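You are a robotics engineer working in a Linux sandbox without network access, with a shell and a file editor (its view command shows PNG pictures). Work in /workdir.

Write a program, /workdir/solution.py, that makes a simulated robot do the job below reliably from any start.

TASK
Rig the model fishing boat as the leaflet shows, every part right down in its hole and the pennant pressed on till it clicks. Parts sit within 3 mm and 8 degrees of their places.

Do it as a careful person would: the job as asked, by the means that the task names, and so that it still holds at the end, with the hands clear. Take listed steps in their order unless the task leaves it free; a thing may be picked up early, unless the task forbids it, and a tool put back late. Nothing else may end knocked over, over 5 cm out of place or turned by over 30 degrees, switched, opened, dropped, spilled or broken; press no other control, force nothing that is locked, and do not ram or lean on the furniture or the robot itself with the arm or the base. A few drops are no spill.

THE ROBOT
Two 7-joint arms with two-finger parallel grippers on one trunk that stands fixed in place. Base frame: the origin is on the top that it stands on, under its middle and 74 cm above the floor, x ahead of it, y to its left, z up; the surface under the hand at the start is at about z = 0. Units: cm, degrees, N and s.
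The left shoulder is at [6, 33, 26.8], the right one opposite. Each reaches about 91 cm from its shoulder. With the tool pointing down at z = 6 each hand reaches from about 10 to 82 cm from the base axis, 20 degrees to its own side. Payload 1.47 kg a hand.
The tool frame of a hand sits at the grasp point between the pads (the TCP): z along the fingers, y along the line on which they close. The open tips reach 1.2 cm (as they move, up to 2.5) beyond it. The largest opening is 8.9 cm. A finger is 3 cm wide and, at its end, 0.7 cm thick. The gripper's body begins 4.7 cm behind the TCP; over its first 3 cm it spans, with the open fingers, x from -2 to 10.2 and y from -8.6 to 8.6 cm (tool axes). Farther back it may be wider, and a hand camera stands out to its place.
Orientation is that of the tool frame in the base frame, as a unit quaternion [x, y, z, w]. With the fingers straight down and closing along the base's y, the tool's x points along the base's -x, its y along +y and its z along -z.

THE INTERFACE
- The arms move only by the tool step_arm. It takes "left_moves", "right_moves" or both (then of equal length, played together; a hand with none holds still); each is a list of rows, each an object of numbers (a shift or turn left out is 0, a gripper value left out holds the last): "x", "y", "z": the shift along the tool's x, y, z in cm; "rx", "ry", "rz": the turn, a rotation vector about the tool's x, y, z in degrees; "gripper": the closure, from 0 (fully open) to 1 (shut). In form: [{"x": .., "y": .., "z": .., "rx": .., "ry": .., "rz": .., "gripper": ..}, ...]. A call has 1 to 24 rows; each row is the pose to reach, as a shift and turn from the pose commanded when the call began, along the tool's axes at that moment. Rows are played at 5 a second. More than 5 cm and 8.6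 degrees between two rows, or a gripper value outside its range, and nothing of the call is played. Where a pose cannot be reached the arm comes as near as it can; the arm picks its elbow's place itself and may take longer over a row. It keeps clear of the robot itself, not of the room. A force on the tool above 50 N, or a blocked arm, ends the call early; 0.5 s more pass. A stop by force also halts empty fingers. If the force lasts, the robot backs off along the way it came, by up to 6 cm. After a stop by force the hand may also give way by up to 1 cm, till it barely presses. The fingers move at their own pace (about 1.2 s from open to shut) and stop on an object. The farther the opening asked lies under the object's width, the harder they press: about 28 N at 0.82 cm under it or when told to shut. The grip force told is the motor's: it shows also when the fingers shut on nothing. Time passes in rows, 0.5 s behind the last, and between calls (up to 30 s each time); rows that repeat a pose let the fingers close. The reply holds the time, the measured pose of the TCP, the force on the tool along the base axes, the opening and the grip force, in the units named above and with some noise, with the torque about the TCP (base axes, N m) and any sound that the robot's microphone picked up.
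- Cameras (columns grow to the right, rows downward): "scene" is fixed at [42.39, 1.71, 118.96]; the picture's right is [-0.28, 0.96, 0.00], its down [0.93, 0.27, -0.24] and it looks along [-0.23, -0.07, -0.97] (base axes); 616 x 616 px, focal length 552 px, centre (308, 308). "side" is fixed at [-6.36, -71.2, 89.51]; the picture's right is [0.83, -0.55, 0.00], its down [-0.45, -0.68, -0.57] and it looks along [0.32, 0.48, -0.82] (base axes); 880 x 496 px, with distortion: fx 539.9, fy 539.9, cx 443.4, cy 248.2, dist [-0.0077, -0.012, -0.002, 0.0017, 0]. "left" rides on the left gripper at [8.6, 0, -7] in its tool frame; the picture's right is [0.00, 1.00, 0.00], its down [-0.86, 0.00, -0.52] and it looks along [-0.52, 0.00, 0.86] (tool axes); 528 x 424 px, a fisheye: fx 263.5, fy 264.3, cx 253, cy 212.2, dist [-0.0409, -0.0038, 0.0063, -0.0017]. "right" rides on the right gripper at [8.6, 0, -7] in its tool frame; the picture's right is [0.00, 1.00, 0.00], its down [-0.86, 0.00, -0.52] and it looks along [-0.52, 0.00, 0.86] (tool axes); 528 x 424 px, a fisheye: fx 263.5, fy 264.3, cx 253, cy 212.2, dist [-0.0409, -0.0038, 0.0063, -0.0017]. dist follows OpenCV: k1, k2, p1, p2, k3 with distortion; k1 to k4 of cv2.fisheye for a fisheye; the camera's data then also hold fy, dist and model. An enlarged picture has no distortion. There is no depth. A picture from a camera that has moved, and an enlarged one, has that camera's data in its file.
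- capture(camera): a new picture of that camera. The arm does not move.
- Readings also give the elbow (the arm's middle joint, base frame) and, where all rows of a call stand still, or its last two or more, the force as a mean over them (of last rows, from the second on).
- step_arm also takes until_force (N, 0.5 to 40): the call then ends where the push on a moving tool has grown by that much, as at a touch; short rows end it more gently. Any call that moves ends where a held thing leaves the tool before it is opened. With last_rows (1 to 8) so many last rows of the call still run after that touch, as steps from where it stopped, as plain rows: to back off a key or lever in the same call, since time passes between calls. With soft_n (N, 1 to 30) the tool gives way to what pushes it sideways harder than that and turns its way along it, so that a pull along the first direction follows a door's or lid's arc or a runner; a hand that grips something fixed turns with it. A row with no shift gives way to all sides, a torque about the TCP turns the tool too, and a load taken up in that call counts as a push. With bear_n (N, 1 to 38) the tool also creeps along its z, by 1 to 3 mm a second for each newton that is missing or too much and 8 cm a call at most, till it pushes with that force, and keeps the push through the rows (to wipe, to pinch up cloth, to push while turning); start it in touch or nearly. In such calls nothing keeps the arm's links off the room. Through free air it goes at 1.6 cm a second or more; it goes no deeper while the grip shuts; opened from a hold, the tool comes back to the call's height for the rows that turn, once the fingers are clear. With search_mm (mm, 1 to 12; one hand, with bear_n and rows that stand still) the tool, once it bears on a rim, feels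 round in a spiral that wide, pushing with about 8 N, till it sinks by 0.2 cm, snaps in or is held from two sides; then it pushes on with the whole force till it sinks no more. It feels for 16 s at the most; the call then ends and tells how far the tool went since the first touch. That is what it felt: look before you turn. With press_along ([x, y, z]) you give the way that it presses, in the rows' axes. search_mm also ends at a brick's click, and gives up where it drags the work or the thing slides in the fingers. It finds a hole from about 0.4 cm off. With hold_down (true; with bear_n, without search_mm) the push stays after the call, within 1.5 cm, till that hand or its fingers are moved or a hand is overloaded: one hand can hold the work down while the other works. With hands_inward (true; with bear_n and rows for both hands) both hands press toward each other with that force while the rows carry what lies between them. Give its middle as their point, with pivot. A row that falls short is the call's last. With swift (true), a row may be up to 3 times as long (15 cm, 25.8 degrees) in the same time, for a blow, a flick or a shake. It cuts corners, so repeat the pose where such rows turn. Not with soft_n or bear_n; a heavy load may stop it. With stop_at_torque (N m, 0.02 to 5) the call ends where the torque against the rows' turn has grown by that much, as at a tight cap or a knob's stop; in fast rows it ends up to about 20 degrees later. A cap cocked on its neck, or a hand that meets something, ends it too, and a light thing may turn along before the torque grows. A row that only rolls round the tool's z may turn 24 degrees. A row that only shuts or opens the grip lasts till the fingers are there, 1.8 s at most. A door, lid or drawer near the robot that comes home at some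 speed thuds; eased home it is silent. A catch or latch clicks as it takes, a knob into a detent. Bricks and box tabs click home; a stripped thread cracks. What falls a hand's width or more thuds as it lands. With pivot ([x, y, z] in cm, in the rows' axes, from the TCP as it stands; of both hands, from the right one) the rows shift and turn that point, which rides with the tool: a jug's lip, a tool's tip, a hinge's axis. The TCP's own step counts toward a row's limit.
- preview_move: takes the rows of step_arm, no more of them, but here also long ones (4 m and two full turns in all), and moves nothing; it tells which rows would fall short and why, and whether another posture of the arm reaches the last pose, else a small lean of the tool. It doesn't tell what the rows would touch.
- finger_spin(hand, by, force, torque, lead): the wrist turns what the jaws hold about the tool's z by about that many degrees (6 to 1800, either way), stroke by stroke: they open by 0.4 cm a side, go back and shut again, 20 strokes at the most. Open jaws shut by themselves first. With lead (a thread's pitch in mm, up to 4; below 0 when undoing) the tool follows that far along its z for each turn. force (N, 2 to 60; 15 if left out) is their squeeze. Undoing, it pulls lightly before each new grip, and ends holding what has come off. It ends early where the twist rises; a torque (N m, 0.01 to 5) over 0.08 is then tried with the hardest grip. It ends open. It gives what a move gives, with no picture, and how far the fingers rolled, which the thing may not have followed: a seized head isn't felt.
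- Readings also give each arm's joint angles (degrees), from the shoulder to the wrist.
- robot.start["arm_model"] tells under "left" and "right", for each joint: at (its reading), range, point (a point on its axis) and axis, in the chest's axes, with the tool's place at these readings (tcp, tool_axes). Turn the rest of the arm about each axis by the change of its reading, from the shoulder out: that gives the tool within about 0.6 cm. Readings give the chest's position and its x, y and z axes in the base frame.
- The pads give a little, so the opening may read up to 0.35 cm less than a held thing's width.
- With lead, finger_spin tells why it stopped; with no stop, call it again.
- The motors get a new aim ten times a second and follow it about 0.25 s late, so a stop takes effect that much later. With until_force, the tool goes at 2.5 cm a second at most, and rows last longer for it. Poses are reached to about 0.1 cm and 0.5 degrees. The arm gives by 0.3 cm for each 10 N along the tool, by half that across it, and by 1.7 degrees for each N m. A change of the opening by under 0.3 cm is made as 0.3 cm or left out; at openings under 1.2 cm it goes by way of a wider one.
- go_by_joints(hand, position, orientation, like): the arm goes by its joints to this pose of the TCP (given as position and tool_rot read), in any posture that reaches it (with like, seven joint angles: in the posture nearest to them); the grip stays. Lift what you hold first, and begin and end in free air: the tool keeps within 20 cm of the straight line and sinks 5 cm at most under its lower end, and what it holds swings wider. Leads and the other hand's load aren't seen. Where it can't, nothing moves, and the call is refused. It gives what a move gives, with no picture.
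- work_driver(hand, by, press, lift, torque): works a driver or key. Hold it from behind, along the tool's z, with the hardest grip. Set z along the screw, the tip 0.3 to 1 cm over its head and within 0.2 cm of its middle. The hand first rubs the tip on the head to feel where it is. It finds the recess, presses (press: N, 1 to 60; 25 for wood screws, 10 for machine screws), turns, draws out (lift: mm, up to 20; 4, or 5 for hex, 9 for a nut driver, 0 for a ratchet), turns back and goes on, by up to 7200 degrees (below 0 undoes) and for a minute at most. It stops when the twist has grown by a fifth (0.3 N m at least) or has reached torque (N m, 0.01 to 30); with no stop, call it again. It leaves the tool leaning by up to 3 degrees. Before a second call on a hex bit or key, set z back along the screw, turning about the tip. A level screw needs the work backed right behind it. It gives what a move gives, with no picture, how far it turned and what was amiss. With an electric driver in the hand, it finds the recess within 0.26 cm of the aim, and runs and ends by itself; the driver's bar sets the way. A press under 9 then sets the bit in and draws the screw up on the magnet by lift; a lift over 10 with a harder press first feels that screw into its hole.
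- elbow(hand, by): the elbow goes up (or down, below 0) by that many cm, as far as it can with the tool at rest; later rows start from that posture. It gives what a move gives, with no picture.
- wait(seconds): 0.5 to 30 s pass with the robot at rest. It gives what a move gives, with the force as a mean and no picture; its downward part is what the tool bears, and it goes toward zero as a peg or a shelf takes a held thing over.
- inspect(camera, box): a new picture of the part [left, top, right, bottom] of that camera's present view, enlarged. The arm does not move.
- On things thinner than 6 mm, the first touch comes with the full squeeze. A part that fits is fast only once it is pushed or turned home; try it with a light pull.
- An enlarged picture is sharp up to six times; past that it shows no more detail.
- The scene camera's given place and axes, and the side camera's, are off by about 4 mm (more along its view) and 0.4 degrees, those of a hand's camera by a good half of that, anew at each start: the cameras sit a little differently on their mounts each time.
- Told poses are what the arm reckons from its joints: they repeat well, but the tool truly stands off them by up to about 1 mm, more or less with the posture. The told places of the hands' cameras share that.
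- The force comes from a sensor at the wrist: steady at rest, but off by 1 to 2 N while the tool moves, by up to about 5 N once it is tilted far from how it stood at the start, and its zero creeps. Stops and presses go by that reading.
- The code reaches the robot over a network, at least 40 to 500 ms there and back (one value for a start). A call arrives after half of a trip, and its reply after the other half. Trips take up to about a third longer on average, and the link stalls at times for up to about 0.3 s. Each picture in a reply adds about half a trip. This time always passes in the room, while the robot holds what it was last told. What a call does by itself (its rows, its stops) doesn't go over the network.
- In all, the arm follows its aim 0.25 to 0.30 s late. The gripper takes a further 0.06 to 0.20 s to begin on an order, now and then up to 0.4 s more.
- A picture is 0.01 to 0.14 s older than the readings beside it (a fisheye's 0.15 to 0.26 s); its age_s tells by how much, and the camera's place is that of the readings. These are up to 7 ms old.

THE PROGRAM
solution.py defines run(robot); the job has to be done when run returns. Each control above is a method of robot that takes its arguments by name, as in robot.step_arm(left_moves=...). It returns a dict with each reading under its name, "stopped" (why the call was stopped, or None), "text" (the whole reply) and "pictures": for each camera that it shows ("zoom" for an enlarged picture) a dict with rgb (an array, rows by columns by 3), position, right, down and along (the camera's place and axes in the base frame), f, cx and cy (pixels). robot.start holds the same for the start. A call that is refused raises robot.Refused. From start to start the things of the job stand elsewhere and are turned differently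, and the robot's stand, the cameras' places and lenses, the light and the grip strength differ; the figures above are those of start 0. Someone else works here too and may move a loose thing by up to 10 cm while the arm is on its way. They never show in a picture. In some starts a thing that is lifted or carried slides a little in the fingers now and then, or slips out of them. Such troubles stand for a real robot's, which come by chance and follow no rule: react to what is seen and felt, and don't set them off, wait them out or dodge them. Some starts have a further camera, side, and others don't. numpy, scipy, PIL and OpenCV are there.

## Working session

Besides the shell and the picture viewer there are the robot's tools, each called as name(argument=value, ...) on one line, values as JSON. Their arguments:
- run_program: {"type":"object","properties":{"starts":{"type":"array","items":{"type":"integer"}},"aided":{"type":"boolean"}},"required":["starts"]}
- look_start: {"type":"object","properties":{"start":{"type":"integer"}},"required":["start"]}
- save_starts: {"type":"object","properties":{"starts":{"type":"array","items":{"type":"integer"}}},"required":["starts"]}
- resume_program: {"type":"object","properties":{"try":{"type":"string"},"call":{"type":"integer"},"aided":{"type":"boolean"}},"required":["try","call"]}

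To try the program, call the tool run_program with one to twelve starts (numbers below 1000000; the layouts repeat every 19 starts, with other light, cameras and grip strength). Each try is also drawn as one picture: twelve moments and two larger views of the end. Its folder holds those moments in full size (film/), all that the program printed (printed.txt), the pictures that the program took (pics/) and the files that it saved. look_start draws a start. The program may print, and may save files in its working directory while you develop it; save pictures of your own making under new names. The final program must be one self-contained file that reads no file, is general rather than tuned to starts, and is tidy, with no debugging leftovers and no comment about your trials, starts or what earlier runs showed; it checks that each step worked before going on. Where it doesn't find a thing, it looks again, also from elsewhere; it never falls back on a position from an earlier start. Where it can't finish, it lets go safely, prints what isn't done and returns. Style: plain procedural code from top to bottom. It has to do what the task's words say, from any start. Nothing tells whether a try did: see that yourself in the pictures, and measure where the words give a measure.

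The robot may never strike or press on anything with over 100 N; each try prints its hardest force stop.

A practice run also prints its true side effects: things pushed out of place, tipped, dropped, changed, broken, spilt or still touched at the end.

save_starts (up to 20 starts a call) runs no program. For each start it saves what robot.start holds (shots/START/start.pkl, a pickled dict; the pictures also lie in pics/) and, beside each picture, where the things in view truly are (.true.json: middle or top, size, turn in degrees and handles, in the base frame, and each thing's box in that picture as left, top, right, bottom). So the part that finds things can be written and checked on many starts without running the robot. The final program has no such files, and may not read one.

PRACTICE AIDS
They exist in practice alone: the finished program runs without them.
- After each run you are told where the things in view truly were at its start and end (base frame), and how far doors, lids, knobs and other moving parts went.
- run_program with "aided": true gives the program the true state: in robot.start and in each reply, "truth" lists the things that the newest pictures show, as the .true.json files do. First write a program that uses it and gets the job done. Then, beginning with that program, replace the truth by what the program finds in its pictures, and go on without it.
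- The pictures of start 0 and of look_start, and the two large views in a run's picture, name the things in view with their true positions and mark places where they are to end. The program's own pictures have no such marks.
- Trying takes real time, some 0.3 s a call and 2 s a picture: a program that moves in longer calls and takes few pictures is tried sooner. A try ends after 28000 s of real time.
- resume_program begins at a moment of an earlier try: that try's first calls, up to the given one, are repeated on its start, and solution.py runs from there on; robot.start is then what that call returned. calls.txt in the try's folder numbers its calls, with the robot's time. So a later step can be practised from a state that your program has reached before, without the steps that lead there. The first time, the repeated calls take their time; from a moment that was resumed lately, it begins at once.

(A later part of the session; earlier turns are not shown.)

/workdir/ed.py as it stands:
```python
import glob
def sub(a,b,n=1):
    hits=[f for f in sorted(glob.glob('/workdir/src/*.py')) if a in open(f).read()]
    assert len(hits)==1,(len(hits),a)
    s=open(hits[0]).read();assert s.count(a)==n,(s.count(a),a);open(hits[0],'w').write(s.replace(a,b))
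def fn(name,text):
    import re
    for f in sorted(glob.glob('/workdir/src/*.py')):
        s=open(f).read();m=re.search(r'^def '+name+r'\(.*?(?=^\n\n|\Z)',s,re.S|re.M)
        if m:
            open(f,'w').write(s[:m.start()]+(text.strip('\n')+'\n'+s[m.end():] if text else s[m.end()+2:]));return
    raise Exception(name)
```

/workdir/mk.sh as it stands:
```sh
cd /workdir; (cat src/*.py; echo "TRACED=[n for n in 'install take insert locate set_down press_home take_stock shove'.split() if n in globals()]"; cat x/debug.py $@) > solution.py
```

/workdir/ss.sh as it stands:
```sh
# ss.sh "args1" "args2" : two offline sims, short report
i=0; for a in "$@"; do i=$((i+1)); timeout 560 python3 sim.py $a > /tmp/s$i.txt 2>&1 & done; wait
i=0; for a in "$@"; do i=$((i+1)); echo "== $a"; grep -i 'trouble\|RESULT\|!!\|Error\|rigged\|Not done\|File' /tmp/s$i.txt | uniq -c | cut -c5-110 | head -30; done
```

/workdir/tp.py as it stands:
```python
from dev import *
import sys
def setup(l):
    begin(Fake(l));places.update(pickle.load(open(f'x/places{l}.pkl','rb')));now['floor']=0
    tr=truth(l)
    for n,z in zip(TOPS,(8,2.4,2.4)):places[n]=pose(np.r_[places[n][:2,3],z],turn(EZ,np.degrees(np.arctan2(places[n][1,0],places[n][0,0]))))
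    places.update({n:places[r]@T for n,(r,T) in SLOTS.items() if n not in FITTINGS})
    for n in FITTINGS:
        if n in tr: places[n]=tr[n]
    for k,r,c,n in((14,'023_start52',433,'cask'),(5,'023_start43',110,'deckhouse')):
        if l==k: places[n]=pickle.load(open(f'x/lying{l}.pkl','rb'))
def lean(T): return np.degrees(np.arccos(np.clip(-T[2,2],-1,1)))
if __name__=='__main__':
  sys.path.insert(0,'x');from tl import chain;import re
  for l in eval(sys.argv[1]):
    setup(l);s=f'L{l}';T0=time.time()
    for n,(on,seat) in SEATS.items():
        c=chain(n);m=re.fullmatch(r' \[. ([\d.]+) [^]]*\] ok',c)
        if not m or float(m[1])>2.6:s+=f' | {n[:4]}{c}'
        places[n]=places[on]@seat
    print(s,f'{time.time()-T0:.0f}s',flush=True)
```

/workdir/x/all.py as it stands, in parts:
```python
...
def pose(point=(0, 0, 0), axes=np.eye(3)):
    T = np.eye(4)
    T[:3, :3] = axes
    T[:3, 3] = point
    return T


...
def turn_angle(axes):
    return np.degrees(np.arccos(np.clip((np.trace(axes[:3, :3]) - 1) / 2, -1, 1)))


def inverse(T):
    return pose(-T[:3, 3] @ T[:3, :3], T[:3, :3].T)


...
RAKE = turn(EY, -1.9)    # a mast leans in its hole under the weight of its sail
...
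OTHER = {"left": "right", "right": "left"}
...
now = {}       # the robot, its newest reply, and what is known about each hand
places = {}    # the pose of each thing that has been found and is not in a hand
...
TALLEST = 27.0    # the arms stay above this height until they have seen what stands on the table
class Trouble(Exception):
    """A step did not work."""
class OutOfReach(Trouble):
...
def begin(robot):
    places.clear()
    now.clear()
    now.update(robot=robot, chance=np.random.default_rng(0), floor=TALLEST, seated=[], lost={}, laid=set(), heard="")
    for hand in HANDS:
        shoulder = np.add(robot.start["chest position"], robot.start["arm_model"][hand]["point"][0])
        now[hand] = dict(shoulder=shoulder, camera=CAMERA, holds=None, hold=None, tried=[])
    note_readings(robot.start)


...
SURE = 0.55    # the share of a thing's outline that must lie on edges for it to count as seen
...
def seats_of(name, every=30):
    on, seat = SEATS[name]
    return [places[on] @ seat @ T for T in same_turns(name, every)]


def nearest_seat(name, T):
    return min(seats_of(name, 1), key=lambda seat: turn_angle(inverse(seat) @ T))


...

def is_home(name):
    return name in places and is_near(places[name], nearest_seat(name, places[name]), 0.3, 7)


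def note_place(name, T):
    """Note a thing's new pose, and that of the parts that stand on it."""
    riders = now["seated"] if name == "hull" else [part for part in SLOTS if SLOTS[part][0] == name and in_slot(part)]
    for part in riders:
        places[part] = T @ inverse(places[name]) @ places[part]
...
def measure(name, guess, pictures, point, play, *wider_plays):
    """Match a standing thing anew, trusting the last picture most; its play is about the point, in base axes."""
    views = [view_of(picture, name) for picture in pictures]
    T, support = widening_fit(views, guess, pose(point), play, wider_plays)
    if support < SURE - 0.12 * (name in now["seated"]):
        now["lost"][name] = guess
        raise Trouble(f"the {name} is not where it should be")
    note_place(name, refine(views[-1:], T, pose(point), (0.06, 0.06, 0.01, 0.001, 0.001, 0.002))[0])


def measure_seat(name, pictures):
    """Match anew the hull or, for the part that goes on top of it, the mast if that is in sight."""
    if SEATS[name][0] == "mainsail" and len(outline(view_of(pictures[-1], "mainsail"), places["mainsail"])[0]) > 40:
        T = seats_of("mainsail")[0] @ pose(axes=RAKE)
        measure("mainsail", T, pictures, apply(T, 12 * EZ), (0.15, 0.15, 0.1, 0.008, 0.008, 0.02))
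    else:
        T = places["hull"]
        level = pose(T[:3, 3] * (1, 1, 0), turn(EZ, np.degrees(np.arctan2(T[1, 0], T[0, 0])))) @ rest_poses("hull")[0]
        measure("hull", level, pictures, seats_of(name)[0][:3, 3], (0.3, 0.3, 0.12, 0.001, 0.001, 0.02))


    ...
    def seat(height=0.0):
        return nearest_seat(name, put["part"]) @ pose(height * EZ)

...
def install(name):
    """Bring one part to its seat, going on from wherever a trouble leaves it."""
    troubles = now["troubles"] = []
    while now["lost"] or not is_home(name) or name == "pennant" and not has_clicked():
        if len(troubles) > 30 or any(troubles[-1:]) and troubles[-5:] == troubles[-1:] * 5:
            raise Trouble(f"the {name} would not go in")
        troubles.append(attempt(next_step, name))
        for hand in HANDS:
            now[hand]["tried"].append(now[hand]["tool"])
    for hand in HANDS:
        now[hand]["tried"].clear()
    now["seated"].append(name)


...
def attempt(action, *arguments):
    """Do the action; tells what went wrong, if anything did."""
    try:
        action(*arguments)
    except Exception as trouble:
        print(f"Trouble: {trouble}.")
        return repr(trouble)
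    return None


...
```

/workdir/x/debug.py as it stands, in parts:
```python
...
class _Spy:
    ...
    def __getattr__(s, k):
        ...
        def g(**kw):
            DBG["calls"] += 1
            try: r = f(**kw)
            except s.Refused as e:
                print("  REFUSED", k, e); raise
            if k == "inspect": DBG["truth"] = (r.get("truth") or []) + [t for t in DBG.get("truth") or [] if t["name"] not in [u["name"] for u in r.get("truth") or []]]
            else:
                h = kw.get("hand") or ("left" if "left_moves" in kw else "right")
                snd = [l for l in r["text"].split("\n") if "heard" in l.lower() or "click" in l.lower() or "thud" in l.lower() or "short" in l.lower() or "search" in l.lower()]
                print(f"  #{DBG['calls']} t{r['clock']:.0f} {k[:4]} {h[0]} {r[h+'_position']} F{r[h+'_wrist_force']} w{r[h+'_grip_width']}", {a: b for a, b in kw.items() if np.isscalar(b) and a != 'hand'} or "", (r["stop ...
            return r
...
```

View /workdir/v/a.png

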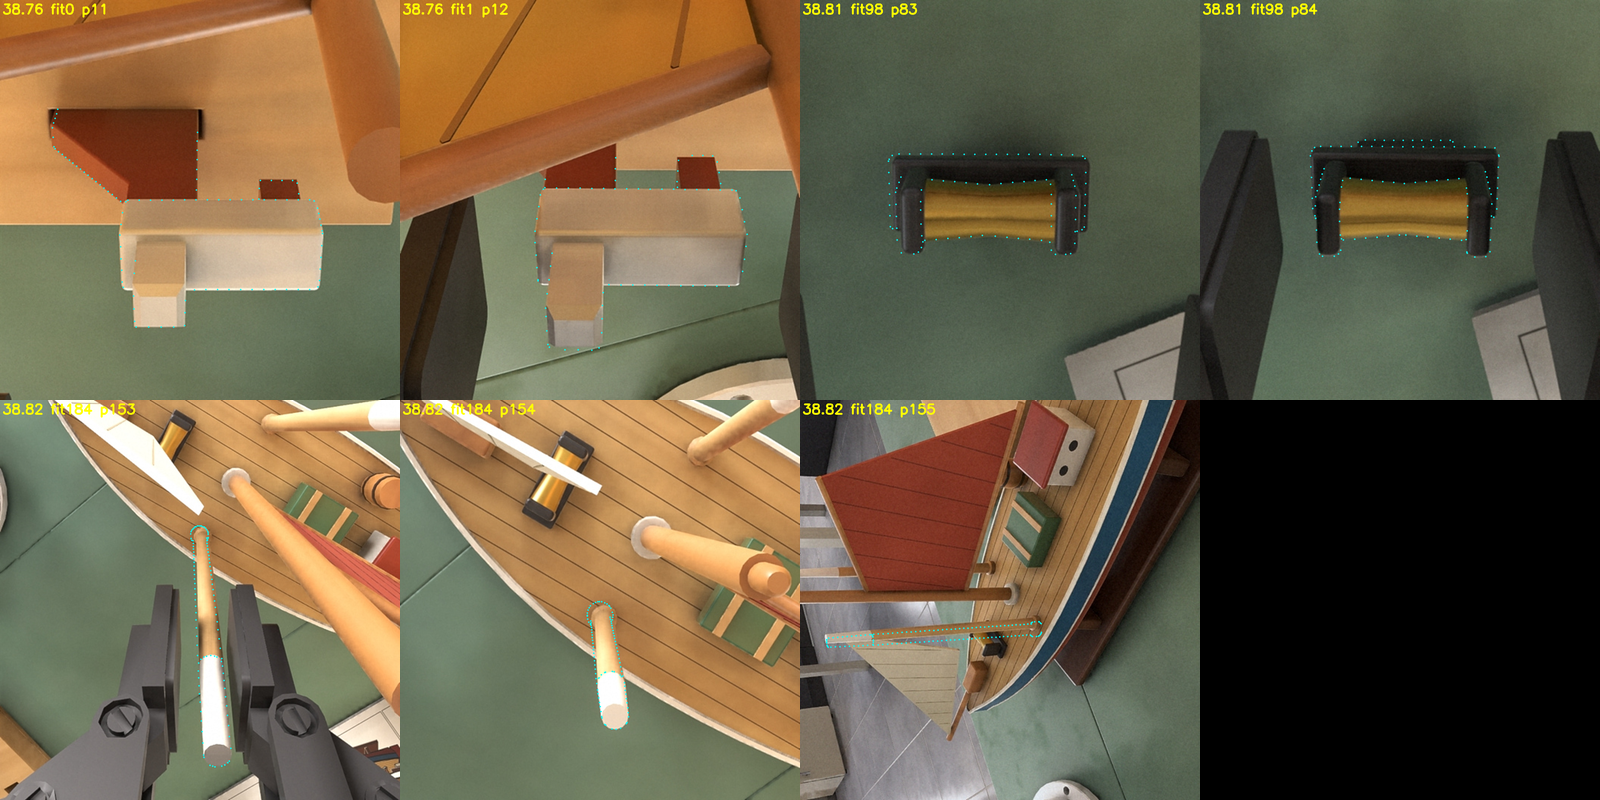

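```bash
cd /workdir && for r in 028 038; do for d in runs/${r}_start*; do echo -n "$(grep -c REFUSED $d/printed.txt)/$(grep -c go_b $d/printed.txt) "; done; echo; done; grep -h REFUSED runs/03[4-8]*/printed.txt | cut -c1-90 | sort | uniq -c | sort -rn | head -5; grep -n "go_by" runs/038_start80/calls.txt | sed -n 1,2p | cut -c1-300; sed -n 270,290p runs/038_start80/calls.txt | cut -c1-260
```

```text
18/137 3/288 0/292 0/106 0/89 0/97 0/98 5/90 0/140 0/117 0/119 0/191 
4/164 0/134 1/114 19/150 13/139 0/150 7/203 2/122 0/106 1/141 0/118 0/412 
     87   REFUSED go_by_joints it found no way there; nothing moved
3:3 5.5 s go_by_joints
4:4 8.1 s go_by_joints
270 553.1 s step_arm
271 554.5 s go_by_joints
272 556.5 s go_by_joints
273 557.8 s go_by_joints
274 561.7 s go_by_joints
275 567.5 s step_arm
276 568.8 s go_by_joints
277 569.3 s inspect
278 570.1 s inspect
279 573.2 s step_arm
280 573.7 s inspect
281 574.7 s inspect
282 576.2 s step_arm
283 577.1 s step_arm
284 582.4 s step_arm
285 582.9 s inspect
286 587.1 s step_arm
287 588.4 s go_by_joints
288 588.8 s inspect
289 589.6 s inspect
290 592.7 s step_arm
```

```bash
cd /workdir && cat > x/seats.py <<'EOF'
import glob,re,sys,collections
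import numpy as np
H=collections.defaultdict(list)
for d in sorted(sum([glob.glob(f'runs/{r}_start*') for r in sys.argv[1:]],[])):
    for l in open(d+'/printed.txt'):
        if l.startswith('  SEAT'):
            a,b=[np.array(x.split(),float) for x in re.findall(r'\[([^]]*)\]',l)]
            H[l.split()[1]].append((np.hypot(*a[:2]),a[2],np.linalg.norm(b)))
            if np.linalg.norm(a)>.15 or np.linalg.norm(b)>4.5:print(d[5:],l.strip())
for k,v in H.items():
    v=np.array(v);print(k,len(v),*np.percentile(v,[50,90,100],axis=0).T.round(2))
EOF
python3 x/seats.py 028 034 036 037 038
```

```text
028_start63 SEAT pennant True [-0.04 -0.05  0.15] [0.5 0.2 0.4]
028_start73 SEAT pennant True [-0.16 -0.04  0.01] [-0.  -1.3 -0.1]
028_start73 SEAT pennant True [-0.2  0.   0.1] [ 0.3 -1.7 -0.3]
028_start74 SEAT pennant True [ 0.03 -0.02  0.19] [-0.4  0.1 -2.1]
028_start74 SEAT pennant True [-0.15 -0.01  0.06] [-0.1 -1.6 -1.7]
034_start3 SEAT pole 1 False [-0.25 -0.24 -0.69] [ 1.2 -1.4 -0.3]
034_start7 SEAT mizzen True [-0.16  0.16  0.05] [ 0.5 -1.6 -0.2]
034_start7 SEAT pennant True [-0.17  0.02  0.15] [-0.2 -1.  -0.1]
038_start79 SEAT pennant True [-0.14  0.    0.06] [-0.4 -1.1 -1.1]
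038_start80 SEAT pennant True [-0.14  0.02  0.07] [-0.  -0.7 -2. ]
038_start81 SEAT pennant True [-0.15  0.01  0.12] [-0.3 -0.7  2.5]
038_start81 SEAT pennant True [-0.17 -0.01  0.07] [ 0.3 -1.4  2.2]
038_start82 SEAT pennant True [ 0.09 -0.06  0.17] [0.2 1.1 0.3]
038_start83 SEAT pennant True [0.04 0.   0.17] [0.4 0.2 0.1]
038_start84 SEAT tiller False [-0.08  0.06  0.38] [-0.   5.2 -0.2]
038_start84 SEAT pennant True [0.2  0.01 0.12] [-0.1  1.6 -0.6]
038_start84 SEAT pennant True [ 0.22 -0.01  0.08] [-0.1  2.4 -0.2]
038_start85 SEAT pennant True [-0.16  0.01  0.12] [ 0.2 -1.  -1.8]
038_start85 SEAT pennant True [-0.16 -0.    0.07] [ 0.2 -1.2 -1.7]
038_start86 SEAT pennant True [-0.16  0.03 -0.09] [-0.1 -1.5  0.3]
rudder 32 [0.03 0.04 0.06] [0.04 0.06 0.09] [2.42 2.69 2.9 ]
tiller 28 [0.05 0.08 0.1 ] [0.02 0.05 0.38] [1.52 2.3  5.2 ]
deckhouse 31 [0.03 0.04 0.05] [0.   0.02 0.05] [0.41 0.73 1.1 ]
hatch 28 [0.03 0.04 0.06] [0.01 0.04 0.06] [0.46 0.81 1.02]
cask 32 [0.04 0.07 0.08] [0.02 0.05 0.08] [0.61 1.22 1.7 ]
windlass 28 [0.02 0.05 0.05] [-0.03  0.    0.01] [1.07 1.52 2.01]
mizzen 30 [0.03 0.06 0.23] [-0.03  0.02  0.06] [1.82 1.98 2.03]
mainsail 26 [0.03 0.06 0.07] [0.   0.02 0.04] [1.82 1.91 2.1 ]
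jib 28 [0.03 0.05 0.07] [-0.    0.02  0.04] [0.27 0.43 0.51]
pole 50 [0.05 0.11 0.35] [-0.01  0.04  0.08] [0.39 0.65 1.95]
pennant 38 [0.08 0.17 0.22] [0.06 0.15 0.19] [1.15 2.35 2.62]
```

```bash
cd /workdir && cat > /tmp/e.py <<'EOF'
from ed import *
fn("is_home", '''def is_home(name):
    """Whether the part was last seen right down in its seat."""
    if name not in places:
        return False
    miss = inverse(nearest_seat(name, places[name])) @ places[name]
    highest = 0.35 if name == "pennant" else 0.2    # the pennant stands a little proud until it is pressed
    return np.hypot(*miss[:2, 3]) < 0.4 and -0.8 < miss[2, 3] < highest and turn_angle(miss) < 6
''')
sub('''    if support < SURE - 0.12 * (name in now["seated"]):
        now["lost"][name] = guess
        raise Trouble(f"the {name} is not where it should be")
''','''    doubt = f"the {name} is not where it should be"
    if support < SURE - 0.05 * min(3, now["troubles"].count(doubt) + 2 * (name in now["seated"])):
        now["lost"][name] = guess
        raise Trouble(doubt)
''')
sub("return repr(trouble)", "return str(trouble) or repr(trouble)")
sub('''floor=TALLEST, seated=[], lost={}, laid=set(), heard="")''','''floor=TALLEST, heard="",
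               seated=[], lost={}, laid=set(), troubles=[])''')
EOF
PYTHONPATH=. python3 /tmp/e.py; python3 - <<'EOF'
s=open('/workdir/x/debug.py').read()
s=s.replace('''print("  REFUSED", k, e); raise''','''print("  REFUSED", k, str(e)[:20], kw.get("hand"), *([now[kw["hand"]]["posture"].round().tolist(), np.round(kw["like"]).tolist(), now[OTHER[kw["hand"]]]["posture"].round().tolist()] if "like" in kw else [])); raise''')
open('/workdir/x/debug.py','w').write(s)
EOF
for f in runs/0*/printed.txt; do grep -B4 "has slipped out" $f | grep -E "left the tool" | sed "s|^|${f:5:11} |; s/F\[[^]]*\]//; s/stopped.*tool//" | cut -c1-110; done | head -40
```

```text
013_start15   #238 t582 go_b r [25.32, 13.31, 19.74]  M[0.05, -0.12, -0.05] w0.0  ; the commanded pose 
020_start7/   #673 t1643 step r [42.28, -4.62, 6.04]  w0.0 {'until_force': 20}  
023_start39   #40 t97 step l [13.91, 22.4, 14.66]  w0.0 {'until_force': 6}  
023_start49   #79 t191 step l [23.57, -31.83, 12.99]  w0.0 {'until_force': 20}  
028_start61   #309 t632 step l [34.35, 25.57, 22.26]  w0.0 {'until_force': 20}  
028_start62   #377 t943 go_b l [26.68, 42.58, 27.22]  w0.0   
028_start70   #36 t88 go_b l [39.0, 21.46, 22.97]  w0.0   
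028_start70   #47 t110 step l [45.82, 28.99, 5.18]  w0.0 {'until_force': 20}  
028_start70   #362 t752 go_b l [40.05, 29.27, 39.84]  w0.0   ['heard: thud']
028_start73   #34 t88 go_b l [33.27, 41.34, 37.37]  w0.0   ['heard: thud']
034_start3/   #215 t538 go_b l [16.39, 0.7, 42.19]  w0.0   ['heard: thud, thud, thud']
034_start3/   #742 t1898 go_b r [34.05, 6.27, 13.17]  w0.0   ['heard: thud']
034_start3/   #910 t2298 go_b l [43.25, 3.22, 27.3]  w0.53   ['heard: thud']
034_start3/   #1569 t3788 go_b l [32.81, 8.49, 48.8]  w0.0   ['heard: thud']
035_start70   #641 t1786 go_b l [47.15, 48.02, 17.54]  w0.0   ['heard: thud']
036_start3/   #749 t1876 go_b r [36.48, -29.47, 45.95]  w0.0   ['heard: thud, thud']
037_start7/   #125 t387 go_b l [35.63, -4.46, 12.57]  w0.84   
038_start85   #39 t89 go_b l [33.19, 3.24, 23.62]  w0.0   ['heard: thud, thud']
038_start85   #432 t792 step l [39.32, 42.6, 16.85]  w0.0 {'until_force': 20}  
```

```bash
cd /workdir && sh mk.sh && sh ss.sh "14 only=rudder,tiller" "4 only=mainsail,pennant" 2>&1 | tail -12 | cut -c1-200
```

```text
== 14 only=rudder,tiller
  1   !!BUMP right rudder holding None
  1 Not done: deckhouse, hatch, cask, windlass, mizzen, mainsail, jib, pole 1, pole 2, pennant.
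  1 RESULT 14 missing [] bumps 1 calls 59
== 4 only=mainsail,pennant
  2   !!BUMP left pennant holding mainsail
  1 Trouble: the fingers have not got the pennant.
  2   !!BUMP right pennant holding mainsail
  1 Trouble: the fingers have not got the pennant.
  1 Not done: jib, pole 1, pole 2.
  1 RESULT 4 missing [] bumps 4 calls 269
```

```bash
cd /workdir && cat ss.sh; ls runs/sim4; grep -E "SEAT|PLAN|OFF|BUMP|^>|Trouble" /tmp/s2.txt v/s*.txt runs/sim4/*.txt 2>/dev/null | cut -c1-140 | tail -32
```

```text
# ss.sh "args1" "args2" : two offline sims, short report
i=0; for a in "$@"; do i=$((i+1)); timeout 560 python3 sim.py $a > /tmp/s$i.txt 2>&1 & done; wait
i=0; for a in "$@"; do i=$((i+1)); echo "== $a"; grep -i 'trouble\|RESULT\|!!\|Error\|rigged\|Not done\|File' /tmp/s$i.txt | uniq -c | cut -c5-110 | head -30; done
log.pkl
/tmp/s2.txt:> take pennant [24s]
/tmp/s2.txt:> insert left [24s]
/tmp/s2.txt:  OFF 8 [-0. -0.] [ 0.   -0.    0.89] [0. 0. 0.]
/tmp/s2.txt:  OFF 8 [-0.  0.] [0. 0. 0.] [-0. -0.  0.]
/tmp/s2.txt:  SEAT pennant True [ 0.06 -0.02 -0.09] [-0.4  0.6 -0.8]
/tmp/s2.txt:> press_home pennant [31s]
/tmp/s2.txt:  SEAT pennant False [ 0.41 -0.01 -0.36] [-0.2 -0.1 -0.4]
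/tmp/s2.txt:  PLAN pennant left 0.6  lean 13 13 w 1.29 tcp [0.39 0.   2.74] x [-0.97  0.    0.26] to [0, 0, 9] 
/tmp/s2.txt:> take pennant [33s]
/tmp/s2.txt:  !!BUMP left pennant holding mainsail
/tmp/s2.txt:  !!BUMP left pennant holding mainsail
/tmp/s2.txt:Trouble: the fingers have not got the pennant.
/tmp/s2.txt:> locate pennant [34s]
/tmp/s2.txt:  PLAN pennant right 0.5  lean 15 17 w 1.29 tcp [-0.39  0.    2.74] x [ 0.97 -0.    0.26] to [0, 0, 9] 
/tmp/s2.txt:> take pennant [62s]
/tmp/s2.txt:> insert right [63s]
/tmp/s2.txt:  OFF 8 [-0.01  0.  ] [-0.    0.    1.09] [-0.  0.  0.]
/tmp/s2.txt:  OFF 8 [-0.  0.] [0.   0.   0.08] [-0.  0. -0.]
/tmp/s2.txt:  SEAT pennant False [ 0.58 -0.01 -0.06] [-0.2  2.   0.1]
/tmp/s2.txt:  PLAN pennant right 1.1  lean 0 2 w 1.29 tcp [-0.    0.    2.79] x [-1.  0. -0.] to [0, 0, 9] 
/tmp/s2.txt:> take pennant [67s]
/tmp/s2.txt:  !!BUMP right pennant holding mainsail
/tmp/s2.txt:  !!BUMP right pennant holding mainsail
/tmp/s2.txt:Trouble: the fingers have not got the pennant.
/tmp/s2.txt:> locate pennant [68s]
/tmp/s2.txt:  PLAN pennant right 1.1  lean 15 13 w 1.29 tcp [ 0.39 -0.    2.74] x [ 0.97 -0.   -0.26] to [0, 0, 9] 
/tmp/s2.txt:> take pennant [112s]
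/tmp/s2.txt:> insert right [113s]
/tmp/s2.txt:  OFF 8 [ 0. -0.] [ 0.   -0.    0.02] [-0. -0. -0.]
/tmp/s2.txt:  SEAT pennant True [ 0.12 -0.   -0.07] [-0.3  1.4 -1.3]
/tmp/s2.txt:> press_home pennant [118s]
/tmp/s2.txt:  SEAT pennant True [ 0.    0.01 -0.  ] [ 0.   0.6 -0.4]
```

```bash
cd /workdir && cat > /tmp/e.py <<'EOF'
from ed import *
sub('''    highest = 0.35 if name == "pennant" else 0.2    # the pennant stands a little proud until it is pressed
    return np.hypot(*miss[:2, 3]) < 0.4 and -0.8 < miss[2, 3] < highest and turn_angle(miss) < 6
''','''    aside, proud = (0.9, 0.35) if name == "pennant" else (0.4, 0.2)    # the masthead sways, and a press is to come
    return np.hypot(*miss[:2, 3]) < aside and -0.8 < miss[2, 3] < proud and turn_angle(miss) < 6
''')
sub('''        T = seats_of("mainsail")[0] @ pose(axes=RAKE)
''','''        T = seats_of("mainsail")[0] @ now["seated"]["mainsail"]
''')
sub("seated=[]", "seated={}")
sub('''    now["seated"].append(name)
''','''    now["seated"][name] = pose(axes=(inverse(seats_of(name)[0]) @ places[name])[:3, :3])    # how it leans there
''')
EOF
PYTHONPATH=. python3 /tmp/e.py; grep -n "seated" sim.py x/exp1[02].py x/tl.py tp.py | cut -c1-200
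```

```text
sim.py:135:        def stock():G['places'].update(P0);G['now']['floor']=0;G['now']['seated']+=done
x/exp10.py:18:    if SEATS[name][0] not in ("hull", *now["seated"]): return
```

```bash
cd /workdir && sed -i "s/G\['now'\]\['seated'\]+=done/G['now']['seated'].update({n:np.eye(4) for n in done})/" sim.py && sh mk.sh && sh ss.sh "14 only=rudder,tiller" "4 only=mainsail,pennant" 2>&1 | tail -12 | cut -c1-200; grep -B4 -A2 BUMP /tmp/s1.txt | cut -c1-140; grep -n -B6 "BUMP" sim.py | cut -c1-220
```

```text
== 14 only=rudder,tiller
  1   !!BUMP right rudder holding None
  1 Not done: deckhouse, hatch, cask, windlass, mizzen, mainsail, jib, pole 1, pole 2, pennant.
  1 RESULT 14 missing [] bumps 1 calls 59
== 4 only=mainsail,pennant
  1 Not done: jib, pole 1, pole 2.
  1 RESULT 4 missing [] bumps 0 calls 134
  #22 t23 step r [36.45, -2.51, 13.11] F[0, 0, 0] w1.2 {'until_force': 6}  
  #23 t24 step r [36.45, -2.51, 11.51] F[0, 0, 0] w1.2 {'until_force': 8} stopped: FORCE 
  OFF 8 [-0. -0.] [-0.   -0.    0.05] [-0. -0. -0.]
  fit6 rudder p[6] sup 0.91 d [ 0.04 -0.09 -0.05] r [ 0.  -0.1  0. ]
  !!BUMP right rudder holding None
  #25 t26 step r [36.45, -2.51, 11.51] F[0, 0, 0] w2.1   
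  #27 t28 step r [36.06, 0.65, 14.69] F[0, 0, 0] w2.1 {'until_force': 20}  
59-            if n in dev.TOPS or (s.held and n==SEATS[s.held[1]][0]):k&=R>0
60-            if k.any():
61-                d=np.maximum.reduceat(Q[k]@b['planes'][:,:3].T+b['planes'][:,3],b['first_plane'],axis=1).min(1)
62-                d=np.where(d>0,np.maximum(d,dev.room_of(n)['tree'].query(Q[k])[0]-.1),d)
63-                if (d<R[k]-.03).any():s.bump(h,n)
64-    def bump(s,h,n):
65:        if (n,s.n) not in s.bumps:print('  !!BUMP',h,n,'holding',s.held and s.held[1])
```

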